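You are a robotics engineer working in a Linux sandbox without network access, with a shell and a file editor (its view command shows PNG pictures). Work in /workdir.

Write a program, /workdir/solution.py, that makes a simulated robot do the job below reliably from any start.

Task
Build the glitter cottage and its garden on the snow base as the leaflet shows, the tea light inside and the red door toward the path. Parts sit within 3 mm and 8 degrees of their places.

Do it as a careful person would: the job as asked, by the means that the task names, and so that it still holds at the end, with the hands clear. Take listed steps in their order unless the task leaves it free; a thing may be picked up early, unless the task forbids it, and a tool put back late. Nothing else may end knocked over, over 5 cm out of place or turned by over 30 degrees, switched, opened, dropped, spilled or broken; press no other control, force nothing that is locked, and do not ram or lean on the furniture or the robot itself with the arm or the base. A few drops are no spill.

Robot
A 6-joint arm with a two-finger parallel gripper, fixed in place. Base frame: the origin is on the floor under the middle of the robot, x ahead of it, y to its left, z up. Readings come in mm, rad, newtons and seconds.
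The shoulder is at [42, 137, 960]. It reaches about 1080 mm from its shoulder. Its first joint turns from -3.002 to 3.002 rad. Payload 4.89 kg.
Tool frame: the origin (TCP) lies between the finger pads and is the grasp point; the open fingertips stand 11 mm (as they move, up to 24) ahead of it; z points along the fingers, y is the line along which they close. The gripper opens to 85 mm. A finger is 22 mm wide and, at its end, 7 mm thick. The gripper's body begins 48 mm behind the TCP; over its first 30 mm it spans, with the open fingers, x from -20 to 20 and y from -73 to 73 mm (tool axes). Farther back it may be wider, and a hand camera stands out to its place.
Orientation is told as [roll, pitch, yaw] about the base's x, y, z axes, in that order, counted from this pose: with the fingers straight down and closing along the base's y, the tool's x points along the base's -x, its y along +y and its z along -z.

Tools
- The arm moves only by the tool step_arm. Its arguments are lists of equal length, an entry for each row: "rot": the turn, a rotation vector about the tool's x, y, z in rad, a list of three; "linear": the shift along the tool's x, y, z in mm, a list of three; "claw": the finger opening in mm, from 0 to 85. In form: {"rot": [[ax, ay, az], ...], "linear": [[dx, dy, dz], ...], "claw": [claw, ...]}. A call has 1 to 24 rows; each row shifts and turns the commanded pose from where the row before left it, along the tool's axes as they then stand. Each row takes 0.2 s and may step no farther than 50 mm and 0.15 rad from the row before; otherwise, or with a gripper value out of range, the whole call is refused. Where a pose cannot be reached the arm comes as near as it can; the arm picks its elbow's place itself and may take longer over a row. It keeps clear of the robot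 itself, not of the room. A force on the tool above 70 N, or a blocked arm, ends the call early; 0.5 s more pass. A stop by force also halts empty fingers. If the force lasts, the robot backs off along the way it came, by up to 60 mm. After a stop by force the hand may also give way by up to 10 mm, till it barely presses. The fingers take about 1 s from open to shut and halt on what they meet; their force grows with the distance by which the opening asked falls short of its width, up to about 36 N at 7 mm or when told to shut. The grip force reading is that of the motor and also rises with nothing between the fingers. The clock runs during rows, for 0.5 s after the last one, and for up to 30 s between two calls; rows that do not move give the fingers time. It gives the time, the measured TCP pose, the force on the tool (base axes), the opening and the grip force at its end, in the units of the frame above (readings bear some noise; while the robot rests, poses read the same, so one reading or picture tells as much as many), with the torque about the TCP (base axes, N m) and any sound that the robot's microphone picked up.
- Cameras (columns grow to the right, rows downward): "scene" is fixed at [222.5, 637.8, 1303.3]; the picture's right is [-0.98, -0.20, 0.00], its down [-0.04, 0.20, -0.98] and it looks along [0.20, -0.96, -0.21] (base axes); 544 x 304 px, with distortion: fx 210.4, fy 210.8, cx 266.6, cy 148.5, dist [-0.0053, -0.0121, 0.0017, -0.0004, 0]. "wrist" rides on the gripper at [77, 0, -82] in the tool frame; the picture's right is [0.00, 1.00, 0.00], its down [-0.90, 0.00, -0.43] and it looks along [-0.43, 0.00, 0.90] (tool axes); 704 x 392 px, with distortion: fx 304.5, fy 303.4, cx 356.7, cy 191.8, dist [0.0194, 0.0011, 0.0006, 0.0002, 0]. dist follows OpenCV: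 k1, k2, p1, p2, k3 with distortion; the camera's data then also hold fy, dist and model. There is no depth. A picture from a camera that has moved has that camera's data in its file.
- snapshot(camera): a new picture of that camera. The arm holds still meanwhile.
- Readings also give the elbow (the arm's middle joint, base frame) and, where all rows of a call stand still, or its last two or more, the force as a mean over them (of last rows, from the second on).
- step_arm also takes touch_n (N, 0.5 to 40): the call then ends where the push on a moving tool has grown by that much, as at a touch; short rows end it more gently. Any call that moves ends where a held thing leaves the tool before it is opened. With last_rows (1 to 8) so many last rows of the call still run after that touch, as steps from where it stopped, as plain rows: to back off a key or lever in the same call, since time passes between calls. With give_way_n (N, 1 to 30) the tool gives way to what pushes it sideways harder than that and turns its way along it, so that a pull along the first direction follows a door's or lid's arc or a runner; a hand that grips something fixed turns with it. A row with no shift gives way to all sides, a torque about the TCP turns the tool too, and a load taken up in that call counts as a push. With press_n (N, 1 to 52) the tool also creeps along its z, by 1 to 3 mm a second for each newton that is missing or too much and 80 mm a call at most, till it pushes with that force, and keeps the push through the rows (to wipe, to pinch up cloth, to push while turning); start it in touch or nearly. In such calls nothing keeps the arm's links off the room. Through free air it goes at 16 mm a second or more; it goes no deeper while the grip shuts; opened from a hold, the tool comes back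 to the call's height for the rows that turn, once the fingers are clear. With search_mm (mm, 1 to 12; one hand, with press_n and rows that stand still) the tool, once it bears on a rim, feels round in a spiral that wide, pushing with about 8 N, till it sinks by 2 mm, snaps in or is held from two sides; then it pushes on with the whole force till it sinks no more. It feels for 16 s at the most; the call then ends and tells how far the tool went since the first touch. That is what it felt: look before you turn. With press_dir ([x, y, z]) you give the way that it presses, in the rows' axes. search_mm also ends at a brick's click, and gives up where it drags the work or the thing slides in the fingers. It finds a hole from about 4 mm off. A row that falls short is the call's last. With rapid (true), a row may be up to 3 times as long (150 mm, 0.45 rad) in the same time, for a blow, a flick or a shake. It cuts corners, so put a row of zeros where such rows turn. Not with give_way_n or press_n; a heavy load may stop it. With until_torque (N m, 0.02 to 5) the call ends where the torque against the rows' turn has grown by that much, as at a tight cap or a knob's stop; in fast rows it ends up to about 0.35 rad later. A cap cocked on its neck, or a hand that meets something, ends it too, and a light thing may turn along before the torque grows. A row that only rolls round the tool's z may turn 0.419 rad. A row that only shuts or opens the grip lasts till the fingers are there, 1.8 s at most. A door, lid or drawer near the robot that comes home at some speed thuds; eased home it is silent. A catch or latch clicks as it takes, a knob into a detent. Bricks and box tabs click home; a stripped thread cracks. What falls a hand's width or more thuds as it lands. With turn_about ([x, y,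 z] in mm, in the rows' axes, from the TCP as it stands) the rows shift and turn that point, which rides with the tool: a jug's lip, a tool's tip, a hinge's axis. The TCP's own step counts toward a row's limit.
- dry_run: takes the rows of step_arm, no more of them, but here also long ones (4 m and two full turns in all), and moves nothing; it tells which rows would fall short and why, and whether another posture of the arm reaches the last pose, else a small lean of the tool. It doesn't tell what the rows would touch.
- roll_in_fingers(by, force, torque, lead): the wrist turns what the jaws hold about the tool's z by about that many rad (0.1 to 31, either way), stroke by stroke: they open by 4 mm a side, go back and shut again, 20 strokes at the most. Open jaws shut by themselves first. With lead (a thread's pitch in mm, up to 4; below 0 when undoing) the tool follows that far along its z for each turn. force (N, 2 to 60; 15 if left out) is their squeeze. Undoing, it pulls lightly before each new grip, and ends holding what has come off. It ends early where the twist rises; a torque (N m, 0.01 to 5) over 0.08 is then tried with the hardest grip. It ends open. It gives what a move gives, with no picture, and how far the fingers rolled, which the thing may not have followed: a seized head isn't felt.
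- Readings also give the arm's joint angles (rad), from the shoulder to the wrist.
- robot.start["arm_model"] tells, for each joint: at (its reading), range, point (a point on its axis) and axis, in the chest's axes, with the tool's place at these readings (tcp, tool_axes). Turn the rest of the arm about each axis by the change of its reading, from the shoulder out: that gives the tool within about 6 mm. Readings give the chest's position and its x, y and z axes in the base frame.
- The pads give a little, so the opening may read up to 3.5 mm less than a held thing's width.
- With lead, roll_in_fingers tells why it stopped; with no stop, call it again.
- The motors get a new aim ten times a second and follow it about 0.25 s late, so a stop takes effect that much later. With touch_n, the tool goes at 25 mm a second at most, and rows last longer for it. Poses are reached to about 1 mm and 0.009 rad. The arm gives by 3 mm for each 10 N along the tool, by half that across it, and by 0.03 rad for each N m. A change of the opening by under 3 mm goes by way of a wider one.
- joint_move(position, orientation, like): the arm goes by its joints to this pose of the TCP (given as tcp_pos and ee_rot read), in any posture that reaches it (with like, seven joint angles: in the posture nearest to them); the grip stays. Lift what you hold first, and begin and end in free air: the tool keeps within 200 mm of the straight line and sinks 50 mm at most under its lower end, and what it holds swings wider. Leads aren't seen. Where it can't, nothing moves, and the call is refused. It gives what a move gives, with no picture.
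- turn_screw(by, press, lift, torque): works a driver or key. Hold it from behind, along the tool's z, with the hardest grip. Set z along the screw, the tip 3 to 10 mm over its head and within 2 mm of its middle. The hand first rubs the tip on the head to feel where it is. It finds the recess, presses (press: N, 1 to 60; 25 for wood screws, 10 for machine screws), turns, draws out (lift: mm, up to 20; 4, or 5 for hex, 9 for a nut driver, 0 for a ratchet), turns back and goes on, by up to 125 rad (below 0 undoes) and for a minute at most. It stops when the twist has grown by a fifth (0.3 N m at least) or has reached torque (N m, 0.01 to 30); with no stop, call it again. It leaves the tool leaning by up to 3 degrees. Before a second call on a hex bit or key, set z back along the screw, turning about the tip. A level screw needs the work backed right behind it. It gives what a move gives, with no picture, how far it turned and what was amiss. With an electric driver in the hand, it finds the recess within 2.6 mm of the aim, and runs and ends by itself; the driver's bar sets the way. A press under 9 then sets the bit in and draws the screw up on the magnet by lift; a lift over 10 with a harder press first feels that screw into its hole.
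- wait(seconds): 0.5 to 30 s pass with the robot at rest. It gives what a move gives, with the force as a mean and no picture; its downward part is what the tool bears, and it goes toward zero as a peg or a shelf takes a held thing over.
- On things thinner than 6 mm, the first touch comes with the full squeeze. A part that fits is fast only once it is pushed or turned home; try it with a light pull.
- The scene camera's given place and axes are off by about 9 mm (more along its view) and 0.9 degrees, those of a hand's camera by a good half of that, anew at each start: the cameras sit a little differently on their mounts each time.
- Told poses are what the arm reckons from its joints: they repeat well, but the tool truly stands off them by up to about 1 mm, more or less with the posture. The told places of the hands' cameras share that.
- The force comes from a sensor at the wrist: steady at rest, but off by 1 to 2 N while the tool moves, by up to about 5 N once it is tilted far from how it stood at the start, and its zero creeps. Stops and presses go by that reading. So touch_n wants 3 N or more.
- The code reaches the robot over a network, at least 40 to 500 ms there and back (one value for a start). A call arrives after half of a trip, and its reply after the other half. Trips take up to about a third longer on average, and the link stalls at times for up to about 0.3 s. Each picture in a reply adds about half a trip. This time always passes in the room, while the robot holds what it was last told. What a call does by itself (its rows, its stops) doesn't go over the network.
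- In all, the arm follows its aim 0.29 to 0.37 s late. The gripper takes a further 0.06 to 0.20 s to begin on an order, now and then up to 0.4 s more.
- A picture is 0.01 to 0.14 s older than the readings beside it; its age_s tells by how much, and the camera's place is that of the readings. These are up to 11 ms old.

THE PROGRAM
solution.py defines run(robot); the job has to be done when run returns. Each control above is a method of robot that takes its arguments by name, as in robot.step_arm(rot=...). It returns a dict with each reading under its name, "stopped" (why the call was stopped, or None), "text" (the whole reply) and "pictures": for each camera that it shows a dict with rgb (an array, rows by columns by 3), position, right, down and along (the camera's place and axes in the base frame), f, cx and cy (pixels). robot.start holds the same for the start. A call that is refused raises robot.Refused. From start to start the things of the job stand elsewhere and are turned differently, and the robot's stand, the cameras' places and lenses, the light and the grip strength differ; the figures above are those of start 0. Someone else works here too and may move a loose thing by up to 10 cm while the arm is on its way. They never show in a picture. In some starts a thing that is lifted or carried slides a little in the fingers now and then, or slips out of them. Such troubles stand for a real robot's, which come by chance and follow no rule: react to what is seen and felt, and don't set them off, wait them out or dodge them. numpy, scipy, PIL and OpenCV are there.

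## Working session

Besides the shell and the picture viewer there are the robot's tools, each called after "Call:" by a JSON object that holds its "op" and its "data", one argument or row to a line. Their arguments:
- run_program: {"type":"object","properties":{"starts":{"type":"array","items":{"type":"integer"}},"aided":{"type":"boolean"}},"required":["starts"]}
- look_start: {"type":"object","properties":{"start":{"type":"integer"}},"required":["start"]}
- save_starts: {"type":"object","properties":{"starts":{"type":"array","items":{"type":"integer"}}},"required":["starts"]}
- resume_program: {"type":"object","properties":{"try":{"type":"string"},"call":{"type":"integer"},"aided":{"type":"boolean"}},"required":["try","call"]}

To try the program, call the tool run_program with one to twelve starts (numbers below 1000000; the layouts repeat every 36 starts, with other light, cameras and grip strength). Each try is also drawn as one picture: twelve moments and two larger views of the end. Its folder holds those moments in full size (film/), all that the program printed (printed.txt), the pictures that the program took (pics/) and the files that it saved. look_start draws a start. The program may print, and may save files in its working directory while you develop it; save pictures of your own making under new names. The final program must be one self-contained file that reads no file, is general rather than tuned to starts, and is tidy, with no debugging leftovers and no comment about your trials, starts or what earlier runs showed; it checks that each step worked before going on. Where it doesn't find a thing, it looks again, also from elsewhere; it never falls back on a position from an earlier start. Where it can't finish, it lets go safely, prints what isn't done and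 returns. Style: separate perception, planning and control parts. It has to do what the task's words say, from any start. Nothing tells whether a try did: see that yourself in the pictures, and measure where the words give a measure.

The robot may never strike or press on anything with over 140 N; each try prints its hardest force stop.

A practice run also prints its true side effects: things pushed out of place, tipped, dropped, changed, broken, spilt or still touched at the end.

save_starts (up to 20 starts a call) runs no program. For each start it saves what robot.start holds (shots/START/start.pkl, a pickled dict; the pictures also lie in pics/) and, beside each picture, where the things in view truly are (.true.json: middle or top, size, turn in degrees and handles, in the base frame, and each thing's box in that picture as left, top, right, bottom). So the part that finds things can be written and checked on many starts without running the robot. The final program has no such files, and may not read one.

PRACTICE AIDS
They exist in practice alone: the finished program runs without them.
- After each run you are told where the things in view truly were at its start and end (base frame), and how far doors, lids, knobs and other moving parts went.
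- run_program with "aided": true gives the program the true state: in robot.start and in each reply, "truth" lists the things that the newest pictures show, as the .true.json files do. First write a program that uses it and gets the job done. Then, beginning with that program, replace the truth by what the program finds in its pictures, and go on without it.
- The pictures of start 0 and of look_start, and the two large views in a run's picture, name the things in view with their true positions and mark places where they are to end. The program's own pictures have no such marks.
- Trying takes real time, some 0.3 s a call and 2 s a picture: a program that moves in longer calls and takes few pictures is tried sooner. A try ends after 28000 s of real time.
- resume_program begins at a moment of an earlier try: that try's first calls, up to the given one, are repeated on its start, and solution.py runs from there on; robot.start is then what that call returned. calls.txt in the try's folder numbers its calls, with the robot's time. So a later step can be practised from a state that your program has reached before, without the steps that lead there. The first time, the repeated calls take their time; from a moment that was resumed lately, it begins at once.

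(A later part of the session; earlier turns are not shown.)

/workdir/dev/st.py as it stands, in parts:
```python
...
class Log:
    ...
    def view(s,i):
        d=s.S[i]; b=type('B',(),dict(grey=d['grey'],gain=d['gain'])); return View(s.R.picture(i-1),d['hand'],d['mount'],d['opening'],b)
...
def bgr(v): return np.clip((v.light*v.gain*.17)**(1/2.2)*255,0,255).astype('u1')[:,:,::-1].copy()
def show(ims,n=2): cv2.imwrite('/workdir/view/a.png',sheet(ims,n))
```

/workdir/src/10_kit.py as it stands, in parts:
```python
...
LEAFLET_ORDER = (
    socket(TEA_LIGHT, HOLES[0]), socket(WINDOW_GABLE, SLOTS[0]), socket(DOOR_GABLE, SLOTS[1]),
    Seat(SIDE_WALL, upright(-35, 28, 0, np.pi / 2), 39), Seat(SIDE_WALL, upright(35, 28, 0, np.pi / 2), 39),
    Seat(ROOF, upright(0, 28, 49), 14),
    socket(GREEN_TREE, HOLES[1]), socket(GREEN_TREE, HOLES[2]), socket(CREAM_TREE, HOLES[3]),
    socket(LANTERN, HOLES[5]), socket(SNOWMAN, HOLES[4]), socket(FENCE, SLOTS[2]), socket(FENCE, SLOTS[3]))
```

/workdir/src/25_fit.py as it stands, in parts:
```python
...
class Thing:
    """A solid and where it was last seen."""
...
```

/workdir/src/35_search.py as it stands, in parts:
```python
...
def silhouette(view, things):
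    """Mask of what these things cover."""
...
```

```bash
cd /workdir; cat src/70_arm.py src/75_cell.py; cat dev/t73.py; cat dev/wrap.py
```

```text
# =============================================================================
# Control
# =============================================================================

class Arm:
    """Moves the arm through lists of poses, and takes pictures."""

    def __init__(self, robot):
        self.robot = robot
        self.reply = robot.start
        self.aim = self.pose
        self.claw = WIDE_OPEN
        picture = robot.start["pictures"]["wrist"]
        self.mount = inverse(self.pose) @ told_camera(picture)
        self.view = View(picture, self.pose, self.mount, self.opening)

    @property
    def pose(self):
        return told_pose(self.reply)

    @property
    def opening(self):
        return self.reply["opening"]

    @property
    def force(self):
        return np.array(self.reply.get("mean force", self.reply["contact_force"]))

    @property
    def torque(self):
        """In N mm, about the TCP."""
        return 1000 * np.array(self.reply["torque"])

    @property
    def holding(self):
        return self.reply["finger_force"] > 4 and self.opening > max(self.claw, 0.7) + 0.5

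    @property
    def touched(self):
        """Whether the last move ended at a light touch."""
        return "as much as was asked" in (self.reply["stopped"] or "")

    def follow(self, poses, rest=1, **options):
        """Goes through the poses and rests. Tells why it was stopped, or None."""
        poses = list(poses) + [poses[-1] if len(poses) else self.aim] * rest
        for first in range(0, len(poses), 24):
            batch = poses[first:first + 24]
            rows = np.array([as_six(inverse(a) @ b) for a, b in zip([self.aim] + batch, batch)])
            try:
                self.reply = self.robot.step_arm(rot=rows[:, 3:].tolist(), linear=rows[:, :3].tolist(),
                                                 claw=[self.claw] * len(batch), **options)
            except self.robot.Refused as refusal:
                return f"a move was refused: {refusal}"
            distance, angle = gap_between(batch[-1], self.pose)
            astray = distance > 10 or angle > 0.06
            self.aim = self.pose if self.reply["stopped"] or astray else batch[-1]
            if self.reply["stopped"] or astray:
                return self.reply["stopped"] or "the arm fell short"
        return None

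    def shift(self, shift, step=20.0, **options):
        return self.follow(line_of_poses(self.aim, shifted(self.aim, shift), step), **options)

    def correct(self, goal, step=20.0, **options):
        """Goes straight to a goal, allowing for how far the arm now stands off its aim."""
        aim = frame(self.aim[:3, 3] + goal[:3, 3] - self.pose[:3, 3], goal[:3, :3] @ self.pose[:3, :3].T @ self.aim[:3, :3])
        return self.follow(line_of_poses(self.aim, aim, step), **options)

    def settle(self, point, goal, tolerance):
        """Brings a point of the tool over a goal, more finely than the arm's smallest step.

        A correction of less than a millimetre is ignored by the arm, but after a small detour along
        one axis it lands anew on that axis. tolerance is a matrix that maps errors (x, y) to a size of 1.
        Gives the number of moves that it took.
        """
        bias = np.zeros((2, 2))
        for attempt in range(24):
            error = (apply(self.pose, point) - goal)[:2]
            if norm(tolerance @ error) < 1 + attempt / 20:
                break
            radial = unit(self.pose[:2, 3])
            axes = np.array([radial, [-radial[1], radial[0]]])
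            parts = axes @ error
            axis = np.argmax(norm(axes @ tolerance.T) * abs(parts))
            bias[axis] += 1
            way = np.r_[axes[axis], 0]
            end = shifted(self.aim, -way * parts[axis] / (1 if abs(parts[axis]) > 0.8 else 1 + bias[axis, 0] / 2))
            detour = shifted(end, way * (3 + 0.37 * (attempt % 5)))
            if self.follow([detour, detour, end], rest=1):
                break
        note("   settled", attempt, error)  #DBG
        return attempt

    def grip(self, claw):
        self.claw = float(np.clip(claw, 0, WIDE_OPEN))
        self.follow([], rest=3)

    def picture(self):
        picture = self.robot.snapshot(camera="wrist")["pictures"]["wrist"]
        self.view = View(picture, self.pose, self.mount, self.opening, self.view)
        return self.view


class Cell:
    """The arm, the scene and the grasp: moves and looks that keep the three in step."""

    def __init__(self, robot):
        self.start = robot.start
        self.arm = Arm(robot)
        self.scene = Scene()
        self.motion = Motion(Kinematics(robot.start), self.scene)
        self.grasp = None
        self.surveys = 0

    @property
    def held(self):
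        return self.grasp.part if self.grasp else None

    @property
    def load(self):
        return (self.held, self.grasp.pose) if self.grasp else None

    def expect(self, stop=None, touch_is_fine=False):
        """Raises Trouble if a move was stopped or the held part has left the hand."""
        part = self.held
        if part:
            part.pose = self.arm.pose @ self.grasp.pose
        if part and ("left the tool" in (stop or "") or not self.arm.holding):
            self.grasp = None
            self.scene.lose(part)
            raise Surprise(f"the {part.name} slipped out of the fingers")
        if stop and not (touch_is_fine and self.arm.touched):
            raise Surprise(stop)

    def go(self, poses, **options):
        self.arm.aim = self.arm.pose
        self.expect(self.arm.follow(poses, **options))

    def travel(self, goal):
        """Goes to a pose by a clear way; a hand that is hemmed in first backs out upward, by feel."""
        arm, motion = self.arm, self.motion
        opening = max(arm.claw, arm.opening)
        route = motion.route(arm.pose, goal, opening, self.load)
        if not route and arm.pose[2, 3] < self.scene.table.height + 200:
            arm.aim = arm.pose
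            self.expect(arm.shift(way_up(arm.pose) * 50, 5, touch_n=8))
            route = motion.route(arm.pose, goal, opening, self.load)
        if not route:
            raise Trouble("no clear way for the arm")
        self.go(route)

    def confirm(self, thing, views, reach=6.0):
        if not self.scene.refit(thing, views, reach):
            if isinstance(thing, Part):
                self.scene.doubt(thing)
            raise Surprise(f"the {thing.name} is not where it was")

    def look(self):
        self.expect()
        return self.arm.picture()

    def find_table(self):
        """Rises, and looks from higher up till the table, the base and the leaflet are found."""
        arm, scene, kinematics = self.arm, self.scene, self.motion.kinematics
        ground = green_ground([arm.view, View(self.start["pictures"]["scene"])], USUAL_TABLE_HEIGHT)
        bearing = np.arctan2(*np.median(ground, axis=0)[::-1]) if len(ground) else 0.0
        wrist = np.r_[arm.pose[:2, 3], kinematics.origin[2] + 520]
        views = []
        for yaw in (bearing, bearing + 0.7, bearing - 0.7):
            rotation = hand_rotation(yaw, 0.25)
            self.go(kinematics.sweep(arm.pose, frame(wrist + kinematics.tool_length * rotation[:, 2], rotation)))
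            views.append(self.look())
            if len(green_ground(views, USUAL_TABLE_HEIGHT)) > 6000:
                break
        else:
            raise Trouble("the table is not in sight")
        for side in (0.15, -0.15, 0.4, -0.4):
            scene.table = table = Table.around(green_ground(views, USUAL_TABLE_HEIGHT), USUAL_TABLE_HEIGHT)
            pose = self.motion.overlook(table.point(-1.15, side, 560), table.point(0.15, side), arm.mount)
            self.go(kinematics.sweep(arm.pose, pose))
            views.append(self.look())
            for rise in (0, -30, 30, -60, 60) if side != 0.15 else ():
                height = USUAL_TABLE_HEIGHT + rise
                scene.table = Table.around(green_ground(views, height), height)
                search = Search(views[-2:], scene.table)
                if scene.find_base(search, 12):
                    search.explain([scene.base])
                    if scene.find_leaflet(search):
                        return views
        raise Trouble("the snow base and the leaflet are not in sight")

    def calibrate(self, far_views):
        """Looks at the base from several sides to learn how the camera sits on the hand."""
        scene = self.scene
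        poses = self.motion.viewpoints(scene.base.pose[:3, 3], (210, 270), (0.15, 0.5, 0.8), self.arm.mount, headroom=125)
        if len(poses) < 5:
            raise Trouble("no room to look at the snow base")
        distances = norm((poses @ self.arm.mount)[:, :3, 3] - scene.base.pose[:3, 3])
        chosen, novelty = [], np.full(len(poses), 1.0)
        for _ in range(5):
            chosen.append(poses[np.argmax(novelty / distances ** 2)])
            novelty = np.minimum(novelty if len(chosen) > 1 else np.inf, norm(norm(poses[:, :3, :3] - chosen[-1][:3, :3])))
        views = []
        for index in np.argsort(self.motion.kinematics.solve(chosen)[0][:, 5]):
            self.travel(chosen[index])
            views.append(self.look())
        told_mount = self.arm.mount.copy()
        support = calibrate(scene.base, views, [scene.base_in(view) for view in views])
        note("calibrated", support, self.arm.mount[:3, 3], scene.base.pose[:3, 3])  #DBG
        if support < 0.8:
            self.arm.mount[:] = told_mount
            raise Trouble("the pictures of the snow base do not agree")
        height = scene.base.pose[2, 3] - BASE_HEIGHT
        scene.table = Table.around(green_ground(far_views, height), height)

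    def look_around(self, target, count, distances, tilts, headroom):
        """Yields so many views of a point, each from as new a side as the arm reaches."""
        poses = self.motion.viewpoints(target, distances, tilts, self.arm.mount, headroom=headroom)
        if not len(poses):
            poses = self.motion.viewpoints(target, (260, 320, 380), (0.3, 0.6, 0.9), self.arm.mount, headroom=headroom)
        cameras = poses.reshape(-1, 4, 4) @ self.arm.mount
        merits = np.array([-norm(camera[:3, 3] - target) / 400 - 0.2 * abs(camera[2, 0])
                           - 0.4 * (cast(self.scene.things(), camera[:3, 3], camera[None, :3, 2])[0][0]
                                    < norm(camera[:3, 3] - target) - 25) for camera in cameras])
        novelty = np.ones(len(poses))
        for _ in range(min(count, len(poses))):
            best = np.argmax(novelty + merits)
            novelty = np.minimum(novelty, norm(cameras[:, :3, 2] - cameras[best, :3, 2]) / 1.5)
            self.travel(poses[best])
            yield self.look()

    def survey(self):
        """Looks over the whole table, each time from somewhere else, and finds everything on it."""
        scene, table, views = self.scene, self.scene.table, []
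        drift = (0.0, 0.3, -0.25)[self.surveys % 3]
        self.surveys += 1
        for eye, target in (((-1.1, 0.55, 420), (-0.1, 0.5)), ((-0.6, 0.05, 440), (0.05, 0.0)),
                            ((-1.0, -0.35, 400), (-0.1, -0.5)), ((-0.4, -0.45, 380), (0.25, -0.6))):
            depth = max(eye[0] + drift, -0.7 if self.grasp else -2)
            eye = table.point(depth, eye[1] * (1 - abs(drift)), eye[2] + 100 * abs(drift))
            self.travel(self.motion.overlook(eye, table.point(*target), self.arm.mount))
            views.append(self.look())
            if self.grasp:
                views[-1].load = [apply(self.grasp.pose, piece.corners) for piece in self.held.solid.pieces]
            else:
                self.arm.claw = WIDE_OPEN
        if not scene.find_all(views, self.held):
            raise Trouble("the base, the rack or the leaflet is not in sight")
        if not self.grasp and self.find_missing(views):
            for part in scene.parts[::-1]:
                if part.seat:
                    scene.verify(part, views)
            self.find_missing(views)

    def find_missing(self, far_views):
        """Looks closely at the likeliest places for each part that is in doubt. Tells whether all were found."""
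        scene = self.scene
        for part in filter(scene.in_doubt, scene.parts):
            targets = [] if part.pose is None else [part.centre]
            part.forget()
            for target in targets + scene.likely_places(part, far_views):
                note("  seed", part.name, target)  #DBG
                views = list(self.look_around(target, 3, (200, 245, 290), (0.15, 0.45, 0.75), HOUSE_HEIGHT + 10))
                if views and scene.find_fallen(part, target, views):
                    break
        missing = {part.kind for part in scene.parts if part.pose is None}
        scene.doubted = {kind: point for kind, point in scene.doubted.items() if kind in missing}
        return not missing

    def find_nose(self, snowman):
        """Looks at the snowman from its sides, and then from above, till its face shows beyond doubt."""
        views = []
        for tilts in ((0.6, 0.85), (0.15, 0.3)):
            for view in self.look_around(snowman.centre, 2, (150, 200), tilts, 80):
                views.append(view)
                self.confirm(snowman, views)
                sureness = self.scene.find_nose(snowman, views)
                snowman.nose_seen = sureness > 0.1
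                if sureness > 0.25:
                    return

    def inspect(self):
        """Looks at the build from three sides. Tells whether every part that shows is in its seat."""
        scene = self.scene
        views = list(self.look_around(scene.base.pose[:3, 3] + UP * 30, 3, (260, 310), (0.6, 0.9), 150))
        self.confirm(scene.base, views)
        scene.align(scene.base.pose, views)
        for part in scene.parts[::-1]:
            scene.verify(part, views, close=True)
        return all(part.home for part in scene.parts)

    def stand_clear(self):
        table = self.scene.table
        self.travel(self.motion.overlook(table.point(-1.0, 0, 420), table.point(0, 0), self.arm.mount))
from st import *
import re
def same(a,b,thing):
    mask=ndimage.binary_erosion(silhouette(b,[thing])&~b.fingers(4),iterations=3)
    g=[(v.tones[...,2]-cv2.GaussianBlur(v.tones[...,2],(0,0),3))[mask] for v in (a,b)]
    return np.corrcoef(*g)[0,1] if mask.sum()>30 else np.nan,mask.sum()
allv={}
for d in [d for a in sys.argv[1:] for d in sorted(glob.glob('/workdir/runs/'+a+'*'))]:
    if not os.path.exists(d+'/states.pkl'): continue
    run=d.split('/')[-1]; L=Log(run); slid={int(m[1]):m[2] for m in re.finditer(r'\[(\d+)\]\s+SLID (.*)',open(d+'/notes.txt').read())}; prev=None
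    for k in sorted(L.S):
        g=L.S[k]['grasp']
        if not g or LEAFLET_ORDER[g['part']].kind.flat: prev=None; continue
        if L.S[k]['by'][-1]=='survey': continue
        v=L.view(k); kind=LEAFLET_ORDER[g['part']].kind
        if prev:
            c,n=same(prev,v,Thing('',kind.solid,v.hand@g['pose']))
            if k in slid or (c<.55 and kind.bristly): print(run,k,kind.name,L.S[k]['by'][-1],'%.2f'%c,n,re.sub(' +',' ',slid.get(k,'')))
            else: allv.setdefault(kind.name,[]).append(c)
        prev=v
for k,v in allv.items(): print(k,len(v),np.nanpercentile(v,[0,2,10,50,90]))


import pickle as _pk, time as _time, traceback as _tb
np.set_printoptions(precision=2, suppress=True, linewidth=200)
_LOG = []; _NOTES = []
def note(*a):
    _NOTES.append(f"[{len(_LOG)}] " + " ".join("%.2f" % x if isinstance(x, (float, np.floating)) else str(x) for x in a))
    if a[0] == "TROUBLE" and sum("TROUBLE" in n for n in _NOTES) >= _MOST: raise KeyboardInterrupt("too many troubles")
    if _ECHO: print(_NOTES[-1])
_ECHO = False; _MOST = 30
def off(a, b):
    s = as_six(inverse(a) @ b)
    return "(%.2f %.2f %.2f | %.0f %.0f %.0f)" % (*s[:3], *(1000 * s[3:]))
def _strip(r):
    r = dict(r); r["pictures"] = {k: {a: b for a, b in p.items() if a != "rgb"} for k, p in (r.get("pictures") or {}).items()}
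    return r
class _Rec:
    def __init__(s, r): s._r = r; s.start = r.start; s.Refused = r.Refused
    def __getattr__(s, n):
        def f(**k):
            r = getattr(s._r, n)(**k); _LOG.append((n, k, _strip(r)))
            if r.get("stopped") or r.get("sound"): note("   !!", r.get("stopped"), r.get("sound"))
            return r
        return f
_STATES = {}
def _state(c):
    sc = c.scene; big = [sc.base, sc.rack, sc.leaflet]; g = c.grasp; t = sc.table
    return dict(mount=c.arm.mount.copy(), hand=c.arm.pose, opening=c.arm.opening, grey=c.arm.view.grey, gain=c.arm.view.gain,
                table=t and (t.pose, t.half, t.walled_side, t.wall_gaps), poses=[x.pose for x in big + sc.parts],
                holders=[big.index(p.holder) if p.holder else None for p in sc.parts],
                seats=[LEAFLET_ORDER.index(p.seat) if p.seat else None for p in sc.parts],
                grasp=g and dict(part=sc.parts.index(g.part), grip=dict(vars(g.grip)), pose=g.pose, anchor=g.anchor), by=[f.name for f in _tb.extract_stack()[-6:-2]])
_look = Cell.look
def _look_noted(c):
    v = _look(c); _STATES[len(_LOG)] = _state(c); return v
Cell.look = _look_noted
_DROP = 0.0; _dropped = set(); _skip = set(); _rng = []
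_travel = Cell.travel
def _travel_dropping(c, goal):
    if not _rng: _rng.append(np.random.default_rng(int(abs(c.start["tcp_pos"][0] * 1000 + c.start["tcp_pos"][1] * 10)) + _SEED))
    if c.grasp and c.held not in _dropped and _tb.extract_stack()[-2].name == "put":
        _dropped.add(c.held)
        route = _rng[0].random() < _DROP and c.motion.route(c.arm.pose, goal, c.arm.opening, c.load)
        if route:
            k = int(_rng[0].integers(1, len(route))); c.go(route[:k], rest=0); note("DROP", c.held.name, c.held.centre)
            c.arm.claw = c.grasp.grip.width + 5; c.arm.follow(route[k:k + 3], rest=3); p = c.held; p.pose = c.arm.pose @ c.grasp.pose; c.grasp = None; c.scene.lose(p)
            raise Surprise(f"the {p.name} was dropped")
    _travel(c, goal)
Cell.travel = _travel_dropping
_FORCE_DRAG = 0; _dragged = set(); _fill = Job.fill
def _fill_dragging(j, seat):
    lying = [p for p in j.scene.parts if p.pose is not None and not p.holder and not p.standing and p not in _dragged]
    if lying and _FORCE_DRAG:
        _dragged.update(lying)
        push = j.planner.errand(lying[0]).push(); note("  plan push", push and push.shift)
        if push: j.surveyed = False; return j.handling.push(push)
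    return _fill(j, seat)
Job.fill = _fill_dragging
_build = Job.build
def _build_on(j):
    while True:
        r = _build(j)
        if not (r and _DROP and j.open_seats): return r
        s = j.open_seats[0]; i = LEAFLET_ORDER.index(s); note("SKIP", s.kind.name, r); print("SKIP", s.kind.name, r[:60])
        if j.cell.grasp: j.finish()
        _skip.update(LEAFLET_ORDER[i:6] if 0 < i < 3 else [s])
Job.build = _build_on
Job.open_seats = property(lambda j: [s for s in LEAFLET_ORDER if not j.scene.is_filled(s) and s not in _skip])
_inspect = Cell.inspect
Cell.inspect = lambda c: True if _skip else _inspect(c)
_SEED = 1
_GABLES = 0; _laid = {}; _put = Handling.put
def _put_dropping(h, place, goal):
    global _DROP
    part = h.cell.held
    if _GABLES:
        Job.PATIENCE = 45
        if place.seat and part.kind is SIDE_WALL: raise KeyboardInterrupt("done")
        _DROP = float(bool(place.seat) and "gable" in part.name and _laid.get(part, 0) < _GABLES)
        if _DROP: _laid[part] = _laid.get(part, 0) + 1; _dropped.discard(part)
    try: _put(h, place, goal)
    finally: _DROP *= not _GABLES
Handling.put = _put_dropping
_run = run
def run(robot):
    try: _run(_Rec(robot))
    except BaseException:
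        note(_tb.format_exc()); print(_tb.format_exc()[-90:])
    finally:
        _pk.dump((_strip(robot.start), _LOG), open("log.pkl", "wb")); _pk.dump(_STATES, open("states.pkl", "wb")); open("notes.txt", "w").write("\n".join(_NOTES) + "\n")
        print("cpu", round(_time.process_time()))
```

```bash
cd /workdir; cat src/35_search.py | head -60; cat dev/st.py; cat dev/replay.py; cat dev/nt.sh; cat dev/brief.py
```

```text
# =============================================================================
# Perception: finding things
# =============================================================================

def evidence(tones, colour):
    """Above zero for tones of this colour, near zero for other things, below for the bare table."""
    if colour == "table":
        return likeness(tones, "table") - 0.5
    return likeness(tones, colour) - 0.6 * likeness(tones, "table") - 0.25


def agreement(thing, views, others, colours=None):
    """Mean evidence over the visible skin of a thing (or its parts of these colours), and that area in pixels."""
    points, normals, names = thing.solid.skin
    chosen = np.isin(names, colours) if colours else names != "shade"
    if not chosen.any():
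        return 0.0, 0.0
    points, normals, names = apply(thing.pose, points[chosen]), normals[chosen] @ thing.pose[:3, :3].T, names[chosen]
    others = [other for other in others if other is not thing]
    total = area = 0.0
    for view in views:
        pixels, clear = in_sight(view, points)
        rays, distance = unit(points - view.eye), norm(points - view.eye)
        clear &= (normals * rays).sum(1) < -0.1
        clear[clear] = cast([thing] + others, view.eye, rays[clear])[0] > distance[clear] - 0.5
        weights = -(normals * rays).sum(1) * (view.focal[0] / distance) ** 2 * thing.solid.skin_area
        tones = view.read(view.tones, pixels[None])[0]
        for name in set(names[clear]):
            pick = clear & (names == name)
            total += weights[pick] @ evidence(tones[pick], name)
        area += weights[clear].sum()
    return total / max(area, 1.0), area


def silhouette(view, things):
    """Mask of what these things cover."""
    mask = np.zeros(view.light.shape[:2], np.uint8)
    for thing in things:
        for piece in thing.solid.pieces:
            local = apply(inverse(view.pose) @ thing.pose, piece.corners)
            if local[:, 2].min() > 5:
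                cv2.fillConvexPoly(mask, cv2.convexHull(view.lens(local).round().astype(np.int32)), 1)
    return mask > 0


class Search:
    """Finds things on the table by laying their coloured skin over maps of it made from several views."""

    STEP = 2.5

    def __init__(self, views, table):
        self.views, self.table = views, table
        self.axes = [np.arange(-half - 30, half + 30, self.STEP) for half in table.half]
        self.grid = np.stack(np.meshgrid(*self.axes, [0.0], indexing="ij"), -1)[:, :, 0]
        self.pixels = {}
        self.open = [self.table_mask(view) & ~view.fingers(5) for view in views]
        self.spots = apply(table.pose, self.grid)
        self.free = table.margin(self.spots) > 0
"""rebuilds the scene, view and grasp at a logged picture"""
from common import *
from replay import Replay
load("0","1","2","3","4","5","6")
ECHO=False
def note(*a):
    if ECHO: print(*["%.2f"%x if isinstance(x,(float,np.floating)) else x for x in a])
def off(a,b):
    s=as_six(inverse(a)@b); return "(%.2f %.2f %.2f | %.0f %.0f %.0f)"%(*s[:3],*(1000*s[3:]))
class Log:
    def __init__(s,run): s.R=Replay(run); s.S=pickle.load(open(s.R.dir+'/states.pkl','rb')); s.run=run
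    def truth(s,i):
        T=s.R.log[i-1][2].get('truth') or []; return T['things'] if isinstance(T,dict) else T
    def view(s,i):
        d=s.S[i]; b=type('B',(),dict(grey=d['grey'],gain=d['gain'])); return View(s.R.picture(i-1),d['hand'],d['mount'],d['opening'],b)
    def scene(s,i):
        d=s.S[i]; sc=Scene(); sc.table=d['table'] and Table(*d['table']); big=[sc.base,sc.rack,sc.leaflet]
        for t,p in zip(big+sc.parts,d['poses']): t.pose=p
        for p,h,k in zip(sc.parts,d['holders'],d['seats']): p.holder=None if h is None else big[h]; p.seat=None if k is None else LEAFLET_ORDER[k]
        return sc
    def held(s,i,sc):
        d=s.S[i]['grasp']; return d and (sc.parts[d['part']],Grip(**d['grip']),d['pose'])
def bgr(v): return np.clip((v.light*v.gain*.17)**(1/2.2)*255,0,255).astype('u1')[:,:,::-1].copy()
def show(ims,n=2): cv2.imwrite('/workdir/view/a.png',sheet(ims,n))
"""python dev/replay.py RUN [stop]  -- replays a logged run with the present src. As a module: play(run, stop) -> globals with CELL"""
import sys,pickle,glob,os,numpy as np,cv2
sys.path.insert(0,'/workdir/dev')
class End(BaseException): pass
class Replay:
    class Refused(Exception): pass
    def __init__(s,run,stop=None,log=None):
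        s.dir=sorted(glob.glob('/workdir/runs/'+run+'*'),key=len)[0]; s.start,s.log=pickle.load(open(s.dir+'/log.pkl','rb')); s.i=0; s.stop=stop or len(s.log)
        s.files=sorted(glob.glob(s.dir+'/pics/*_wrist.png'),key=lambda f:int(os.path.basename(f).split('_')[0]))[1:]; s.snap=[i for i,c in enumerate(s.log) if c[0]=='snapshot']
        for c,p in s.start['pictures'].items(): p['rgb']=cv2.imread(f'{s.dir}/pics/000_{c}.png')[:,:,::-1]
    def picture(s,i):
        p=dict(s.log[i][2]['pictures']['wrist']); p['rgb']=cv2.imread(s.files[s.snap.index(i)])[:,:,::-1]; return p
    def __getattr__(s,n):
        def f(**k):
            if s.i>=s.stop: raise End
            m,kk,r=s.log[s.i]
            if m!=n: print('diverged at',s.i,m,n); raise End
            r=dict(r)
            if n=='snapshot': r['pictures']={'wrist':s.picture(s.i)}
            s.i+=1; return r
        return f
def play(run,stop=None,echo=True,hook=None,loose=False):
    g={'__name__':'sol'}; sys.modules['sol']=type(sys)('sol'); g=sys.modules['sol'].__dict__
    for f in sorted(glob.glob('/workdir/src/*.py'))+['/workdir/dev/wrap.py']: exec(compile(open(f).read(),f,'exec'),g)
    g['_ECHO']=echo; R=Replay(run,stop); init=g['Cell'].__init__
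    def new(s,r): g['CELL']=s; init(s,r)
    g['Cell'].__init__=new; g['R']=R; g['VIEWS']={}
    pic=g['Arm'].picture
    def newpic(s):
        v=pic(s); g['VIEW']=v; return v
    g['Arm'].picture=newpic
    if loose:
        def follow(s,poses,rest=1,**k):
            while R.i<len(R.log) and R.log[R.i][0]!='snapshot': s.reply=R.log[R.i][2]; R.i+=1
            s.aim=s.pose
        g['Arm'].follow=follow; g['Arm'].settle=lambda s,*a,**k: follow(s,[])
    if hook: hook(g)
    try: g['_run'](g['_Rec'](R))
    except End: pass
    return g
if __name__=='__main__': play(sys.argv[1],int(sys.argv[2]) if len(sys.argv)>2 else None)
awk -F'[][]' -v a=$2 -v b=$3 '($2>=a && $2<=b)' ../runs/$1/notes.txt | grep -v -e loose -e settled -e 'as much' -e '] rack' -e shows -e hunted -e 'odd 0' -e '] base' -e '] leaflet' | sed 's/  */ /g' | cut -c1-130
import sys,re,glob
for d in sorted(glob.glob('/workdir/runs/'+sys.argv[1]+'*'),key=lambda d:int(d.split('start')[-1])):
    print('#####',d.split('/')[-1]); line=''
    try: L=open(d+'/notes.txt').read().split('\n')
    except Exception as e: print(e); continue
    for l in L:
        m=re.match(r'\[(\d+)\]\s+(.*)',l)
        if not m: continue
        i,t=m.groups(); w=t.split()
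        if w[0]=='==': line+=f' |{i} '+(''.join(x[0] for x in w[1:-1]).upper() if len(w)>3 else w[1][:2])+(' t'+w[-1] if w[1]=='end' else '')
        elif w[0]=='calibrated': line+=' cal '+w[1]
        elif w[0]=='plan' and w[1]=='slide': line+=' <slide '+' '.join(w[2:])+'>'
        elif w[0]=='plan' and w[1]=='push': line+=' <push '+' '.join(w[2:])+'>'
        elif w[0]=='plan':
            k=[j for j,x in enumerate(w) if re.match(r'[\d.]+$|inf',x)][0]
            line+=('' if w[-1]=='seat' else f' <stage {w[k-1]}>')+(f' p{float(w[k+1]):.0f}' if float(w[k+1])>1 else '')
        elif w[0]=='floor' and abs(float(w[1])+float(w[2]))>1.5: line+=' fl'+w[1]+'/'+w[2]
        elif w[0]=='JAM': line+=f' JAM@{i}'
        elif w[0]=='SLID': line+=f' SLID@{i}'
        elif w[0]=='TROUBLE' and 'was dropped' not in t: line+=f' TROUBLE@{i}({" ".join(w[1:])[:60].replace("the ","")})'
        elif w[0]=='odd' and float(w[1])>40: line+=f' odd@{i}:{float(w[1]):.0f}'
        elif w[0]=='!!' and 'as much as' not in t: line+=f' !!@{i} '+('left' if 'left the tool' in t else t[3:60]+'..'+t[-25:])
        elif w[0]=='Traceback': line+=' TRACE@'+i
        elif w[0]=='DROP': line+=' DROP@'+i
        elif w[0]=='SKIP': line+=' SKIP@'+i
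        elif w[0]=='fallen': line+=f' fallen@{i}(l{float(w[-2]):.0f} r{w[-1]})'
        elif w[0]=='refit' and float(w[-2])<0.5: line+=f' refit?@{i}:'+w[-2]
    print(line)
```

```bash
cd /workdir/dev; export OMP_NUM_THREADS=1; timeout 560 python t73.py 027 026 025 2>&1 | cut -c1-130 | tail -70
```

```text
027_start114 276 green tree pick 0.37 6663 
027_start115 185 roof put -0.04 28607 [ 0.85 0.16 4.71 -0.41 -0.37 3.09]
027_start115 207 green tree put 0.22 6312 
027_start116 316 cream tree put 0.66 5410 [ -4.08 -0.36 15.93 -8.6 -330.83 0.79]
027_start116 319 cream tree put 0.74 2556 [ -5.43 -0.49 10.07 -21.83 -423.11 -4.62]
027_start116 366 cream tree put 0.04 6234 
027_start116 386 cream tree line_up 0.89 5156 [ 4.6 -0.48 21.86 14.32 -156.88 0.09]
027_start116 443 cream tree put -0.12 4027 
027_start116 463 cream tree line_up 0.92 5329 [ -6.26 0.89 22.57 -29.76 -365.42 -0.82]
027_start116 553 cream tree put 0.63 2131 [ -16.78 -0.6 37.78 -7.01 -229.73 -0.18]
027_start116 564 cream tree put 0.74 2105 [ -22.92 -0.57 40.04 -9.49 -589.27 0.84]
027_start116 603 cream tree put -0.27 3914 
027_start118 475 snowman put -0.13 3175 [ 0.01 0.09 2.64 -22.32 -3.42 -17.86]
026_start103 288 cream tree put 0.55 5696 
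026_start103 394 snowman put -0.26 5316 [ 2.4 0.4 -0.12 -9.87 1.91 -2.41]
026_start108 248 green tree put 0.28 5165 
026_start125 294 cream tree pick 0.52 5858 
025_start101 283 cream tree put 0.51 5162 
025_start102 214 roof put 0.08 21946 [-0.02 0.25 3.76 0.84 -3.62 1.71]
025_start102 283 green tree put 0.30 3437 
tea light 92 [0.26 0.34 0.51 0.88 0.98]
roof 75 [0.35 0.38 0.45 0.85 0.96]
green tree 170 [0.59 0.64 0.71 0.86 0.97]
cream tree 108 [0.57 0.6  0.64 0.89 0.98]
lantern 82 [0.67 0.69 0.76 0.89 0.98]
snowman 91 [0.45 0.79 0.88 0.95 0.99]
```

```bash
cd /workdir/dev; export OMP_NUM_THREADS=1; cat > t74.py <<'E'
from st import *
ims=[]
for a in sys.argv[1:]:
    run,k=a.split(':'); k=int(k); L=Log(run); ks=[i for i in sorted(L.S) if i<k and L.S[i]['grasp']][-1]
    for i in (ks,k):
        v=L.view(i); im=bgr(v); g=L.S[k]['grasp']; kind=LEAFLET_ORDER[g['part']].kind
        m=silhouette(v,[Thing('',kind.solid,v.hand@g['pose'])]).astype('u1')
        cs,_=cv2.findContours(m,cv2.RETR_EXTERNAL,cv2.CHAIN_APPROX_NONE)
        for c in cs:
            for p in c[::3,0]: im[p[1],p[0]]=(0,0,255)
        im=im[190:392,267:447]; im=cv2.resize(im,None,fx=1.7,fy=1.7,interpolation=cv2.INTER_CUBIC); cv2.putText(im,f'{run[-3:]} {i}',(3,14),0,.5,(255,255,0),1); ims.append(im)
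show(ims,4)
E
timeout 300 python t74.py 027_start116:316 027_start116:366 027_start116:443 027_start115:207 026_start108:248 025_start102:283; sh nt.sh 027_start115 200 225;  sh nt.sh 026_start108 240 270
```

```text
[200] refit green tree (0.01 0.17 0.31 | -1 -1 -0) 0.58 166.14
[201] gripped 25.90 20.00 [-0.88 0.19 0.54] (-0.46 -0.35 -0.26 | 4 2 0)
[202] held [ 0.38 0.15 0.25 -4.58 -9.83 0.5 ] 0.45
[204] kept 0.44 slid 0.48 4.19
[204] held [ 0.32 0.15 0.42 -4.75 -11.04 0.1 ] 0.44
[207] refit snow base (0.19 -0.21 0.16 | 1 -2 1) 0.97 332.70
[207] kept 0.57 slid 0.49 9.68
[207] held [ 0.48 0.18 0.39 -5.43 -7.44 0.53] 0.58
[207] odd 10.84
[209] refit snow base (0.16 -0.05 0.21 | -1 -1 0) 0.97 294.41
[209] kept 0.76 slid 0.73 0.92
[209] held [ 0.37 0.24 0.54 -2.81 -10.66 -0.29] 0.75
[213] refit snow base (-0.15 0.33 -0.06 | 1 0 1) 0.96 298.88
[213] kept 0.70 slid 0.67 3.19
[213] held [ 0.36 0.34 0.57 -0.66 -10.89 -1.12] 0.69
[219] entry [0. 0.] 4.29 [ 0. -0.18 0.39] 0
[220] down 0.59 [-0.29 1.18 4.85]
[223] refit snow base (0.33 -0.23 -0.13 | -0 0 -0) 0.97 319.72
[223] refit green tree (-0.14 0.11 0.88 | 2 12 0) 0.70 58.46
[223] seated (-0.14 0.11 0.88 | 2 12 0)
[223] == green tree 484.90
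[223] plan green tree 2.21 10.00 25 seat
[242] refit green tree (-0.03 -0.12 -0.21 | 1 1 -0) 0.74 150.57
[243] gripped 26.10 30.60 [-0.2 -1.14 0.82] (0.05 -0.13 -0.02 | 2 -3 1)
[244] held [ 0.25 0.25 0.04 -0.32 0.31 0.06] 0.63
[246] kept 0.72 slid 0.66 1.14
[246] held [ 0.27 0.32 -0.06 1.09 1.03 0.49] 0.71
[248] refit snow base (0.89 -0.06 -0.56 | 5 -3 -3) 0.98 275.60
[248] kept 0.67 slid 0.71 2.01
[248] held [ 0.12 0.3 0.47 -3.71 -1.88 0.54] 0.72
[248] odd 13.29
[250] refit snow base (0.24 -0.09 -0.04 | 1 -1 -0) 0.98 237.98
[250] kept 0.56 slid 0.68 6.95
[250] held [ 0.04 0.29 0.56 -9.34 -7.2 0.77] 0.67
[252] entry [0. 0.] 4.82 [-0.01 0.35 -0.02] 0
[253] down 0.62 [-1.16 0.36 5.67]
[256] refit snow base (-0.41 -0.20 -0.15 | -0 1 -0) 0.97 265.51
[256] refit green tree (-0.30 0.28 1.64 | 3 3 -1) 0.79 50.86
[256] seated (-0.30 0.28 1.64 | 3 3 -1)
[256] == green tree 470.80
[256] plan green tree 1.36 10.00 25 seat
[258] refit green tree (0.14 -1.18 0.25 | 1 1 -0) 0.79 58.65
[261] refit green tree (-0.06 -0.03 -0.40 | -0 -1 0) 0.77 149.83
[262] gripped 26.10 30.30 [ 0.33 -1.12 0.06] (0.44 0.62 -0.64 | 2 -8 -1)
[263] held [-0.24 0.32 0.68 -3.23 4.95 -0.12] 0.76
[265] kept 0.74 slid 0.72 1.51
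[265] held [-0.07 0.3 0.45 -1.77 3.79 -0.8 ] 0.71
[268] refit snow base (0.44 0.90 0.63 | -3 -1 3) 0.97 262.50
[268] kept 0.49 slid 0.53 17.01
[268] held [-0.21 0.25 0.75 -1.62 8.62 0.32] 0.54
[268] odd 27.33
[270] refit snow base (-0.06 -0.26 -0.09 | -1 -1 -0) 0.98 225.96
[270] kept 0.69 slid 0.62 2.30
[270] held [-0.17 0.27 0.68 -3.2 7.28 -0.53] 0.66
```

View /workdir/view/a.png

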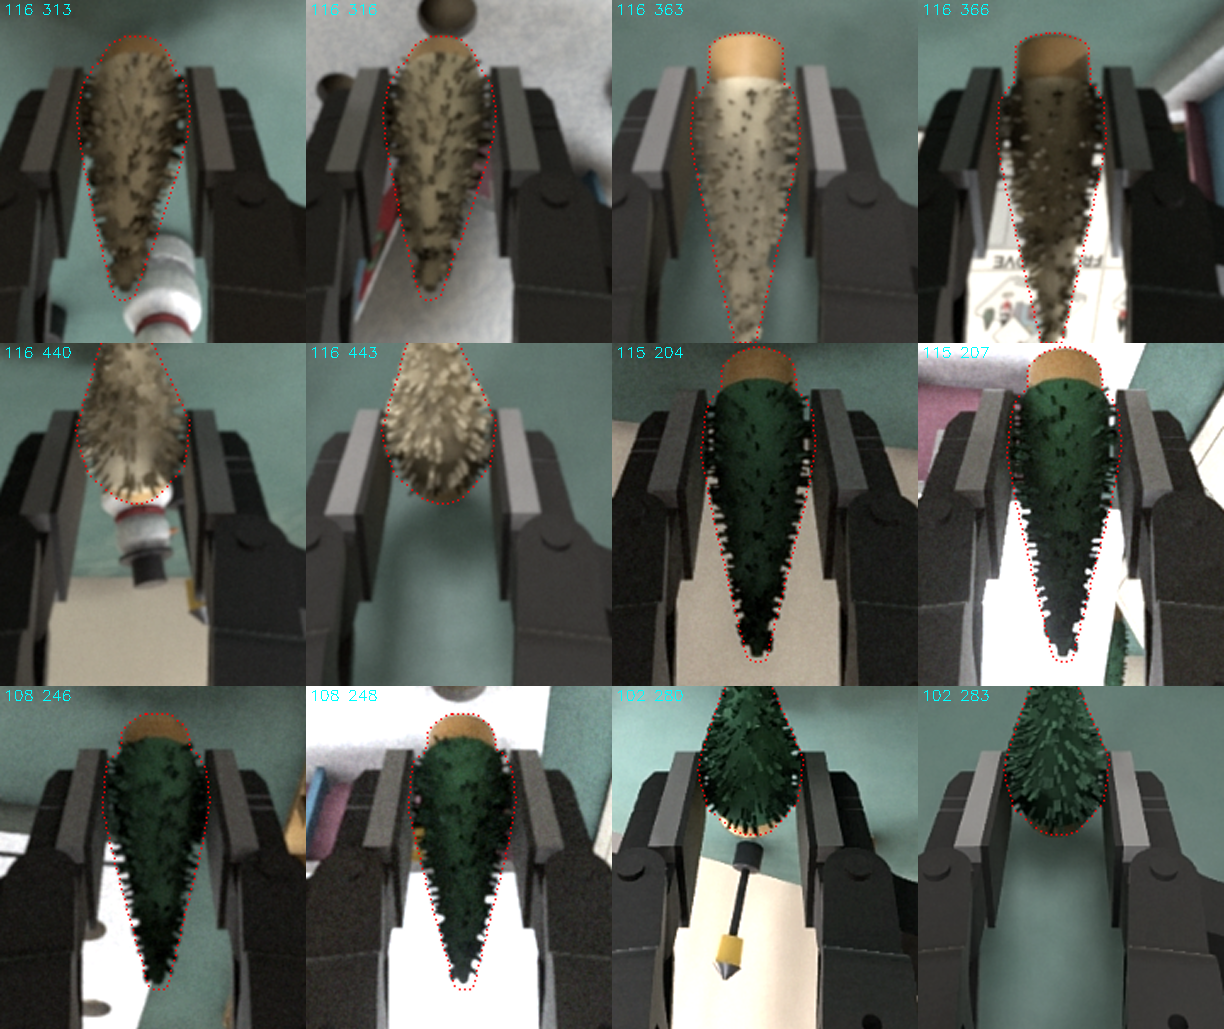

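```bash
cd /workdir/runs; python - <<'E'
import glob,re
for f in sorted(glob.glob('0[12]*/notes.txt')):
    cur=None
    for l in open(f):
        m=re.match(r'\[(\d+)\]\s+plan (\D+) [\d.inf]+ ([\d.]+) (\S+)',l)
        if m: cur=(m[2],m[3],m[4])
        if 'SLID' in l and f[:3]>='018': print(f[:-10],cur,re.sub(' +',' ',l.strip()))
E
```

```text
018_start0 ('window gable', '0.00', '3') [97] SLID [ 0.85 -0.08 7.71 0.9 3.05 -1.97]
018_start0 ('side wall', '0.00', '3') [211] SLID [-0.06 -0.11 10.96 1.35 0.85 -1.98]
018_start0 ('side wall', '0.00', '3') [231] SLID [ 0.23 -0.12 8.12 -2. 3.04 -1.48]
018_start12 ('door gable', '10.00', '3') [163] SLID [-3.76 0. 13.05 0. 0. 0. ]
018_start12 ('door gable', '10.00', '3') [186] SLID [-3.02 0. 11.66 0. -0. 0. ]
018_start12 ('door gable', '10.00', '3') [207] SLID [-3.07 0. 11.64 0. -0. 0. ]
018_start12 ('door gable', '10.00', '3') [229] SLID [-2.95 0. 11.16 0. 0. 0. ]
018_start16 ('side wall', '10.00', '3') [273] SLID [ 0.59 0.51 2.92 -2.79 -0.14 -4.72]
018_start35 ('door gable', '20.00', '3') [170] SLID [ -3.31 0. 1.18 -0. -20. 0. ]
019_start0 ('window gable', '0.00', '3') [90] SLID [ 0.95 0.14 3.08 1.84 -3.78 -0.42]
019_start0 ('window gable', '0.81', '3') [95] SLID [ 1.06 0.27 7.03 5.74 30.82 -1.96]
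019_start0 ('window gable', '0.81', '3') [100] SLID [ 0.4 0.17 10.71 6.55 -7.54 -1.55]
019_start0 ('window gable', '0.00', '3') [125] SLID [-1.36 0.15 -0.86 2.95 25.48 0.36]
019_start0 ('roof', '40.00', '18') [271] SLID [ 4.42 0.12 5.38 -4.77 -18.82 0.68]
019_start12 ('fence', '0.86', '3') [717] SLID [ -0.37 -0.1 0.79 0.03 -17.61 0.32]
019_start12 ('fence', '1.47', '3') [845] SLID [ -0.98 -0.22 0.79 3.19 -37.04 2.6 ]
019_start12 ('fence', '0.76', '3') [873] SLID [-0.13 -0.23 -0.47 -0.52 27.91 0.47]
019_start12 ('fence', '1.03', '3') [902] SLID [ -0.34 -0.34 0.69 2.87 -18.86 4.74]
019_start24 ('green tree', '60.00', '25') [560] SLID [ -3.05 0.11 4.87 2.08 -70.58 1.4 ]
019_start24 ('cream tree', '30.00', '25') [661] SLID [ 0.84 -0.42 -1.58 5.86 -45.06 1.92]
019_start8 ('window gable', '40.00', '3') [178] SLID [ 1.04 0.18 1.35 2.38 -5.55 0.84]
019_start8 ('window gable', '40.00', '3') [296] SLID [ 2.22 0.2 2.94 -4.19 10.54 -1.07]
019_start8 ('window gable', '40.38', '3') [374] SLID [ 7.09 0.16 8.84 -3.85 6.99 1.32]
020_start42 ('green tree', '30.00', '25') [333] SLID [-4.44 -0.07 6.84 3.87 34.01 -2.89]
020_start44 ('roof', '30.00', '25.50') [230] SLID [ 0.76 0.09 -0.91 1.66 3.04 2.79]
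020_start44 ('green tree', '0.00', '25') [257] SLID [ -6.48 0.17 11.07 13.75 -377.34 2.11]
020_start44 ('green tree', '0.00', '25') [296] SLID [ 0.35 -0.09 22.55 4.92 -217.31 1.02]
020_start51 ('snowman', '0.00', '27') [374] SLID [ 2.96 0.04 0.39 -19.95 3.22 -2.45]
020_start52 ('green tree', '30.00', '25') [325] SLID [ -3.05 0.25 2.02 2.37 -54.61 2.03]
020_start52 ('green tree', '30.00', '25') [327] SLID [ -4.63 0.38 3.74 2.61 -30.11 1.11]
020_start52 ('green tree', '30.00', '25') [379] SLID [ 2.1 0.17 -3.22 13.01 -28.1 3.23]
020_start60 ('side wall', '0.00', '3') [291] SLID [ 0.17 0.09 3.76 3.1 -3.12 -1. ]
020_start60 ('cream tree', '30.00', '25') [478] SLID [ 0.7 0.29 -1.53 7.37 -62.77 -0.37]
021_start10 ('cream tree', '50.00', '25') [452] SLID [-2.62 -0.49 6.49 -5.8 19.98 -6.72]
023_start5 ('window gable', '0.00', '3') [523] SLID [ 0.78 0.17 8.56 -0.31 -20.93 5.62]
024_start5 ('door gable', '40.00', '3') [395] SLID [ 4.97 -0.4 4.63 -0.69 13.55 3.2 ]
025_start100 ('side wall', '0.00', '3') [133] SLID [-0.07 0.04 4.56 0.17 -1.42 5. ]
025_start102 ('door gable', '0.00', '3') [129] SLID [ 0.47 0.28 4.68 0.68 -2.87 -1.39]
025_start102 ('roof', '0.00', '18') [214] SLID [-0.02 0.25 3.76 0.84 -3.62 1.71]
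026_start103 ('snowman', '0.00', '27') [394] SLID [ 2.4 0.4 -0.12 -9.87 1.91 -2.41]
027_start112 ('fence', '0.00', '3') [447] SLID [ 0.64 -0.05 3.29 2.32 -0.95 6.78]
027_start112 ('fence', '0.35', '3') [757] SLID [-0.02 -0.01 2.42 0.82 0.43 4.79]
027_start115 ('roof', '10.00', '18') [185] SLID [ 0.85 0.16 4.71 -0.41 -0.37 3.09]
027_start115 ('fence', '0.00', '3') [348] SLID [-0.26 0.3 3.98 0.55 2.07 -0.26]
027_start116 ('cream tree', '0.00', '25') [316] SLID [ -4.08 -0.36 15.93 -8.6 -330.83 0.79]
027_start116 ('cream tree', '18.91', '25') [319] SLID [ -5.43 -0.49 10.07 -21.83 -423.11 -4.62]
027_start116 ('cream tree', '0.00', '25') [386] SLID [ 4.6 -0.48 21.86 14.32 -156.88 0.09]
027_start116 ('cream tree', '0.00', '25') [463] SLID [ -6.26 0.89 22.57 -29.76 -365.42 -0.82]
027_start116 ('cream tree', '21.02', '25') [553] SLID [ -16.78 -0.6 37.78 -7.01 -229.73 -0.18]
027_start116 ('cream tree', '13.06', '25') [564] SLID [ -22.92 -0.57 40.04 -9.49 -589.27 0.84]
027_start118 ('door gable', '0.00', '3') [88] SLID [ 0.32 0.22 4.56 -4.47 0.68 -3.04]
027_start118 ('side wall', '0.00', '3') [269] SLID [ 1.29 -0.06 4.41 0.51 -8.64 0.05]
027_start118 ('snowman', '50.00', '27') [475] SLID [ 0.01 0.09 2.64 -22.32 -3.42 -17.86]
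```

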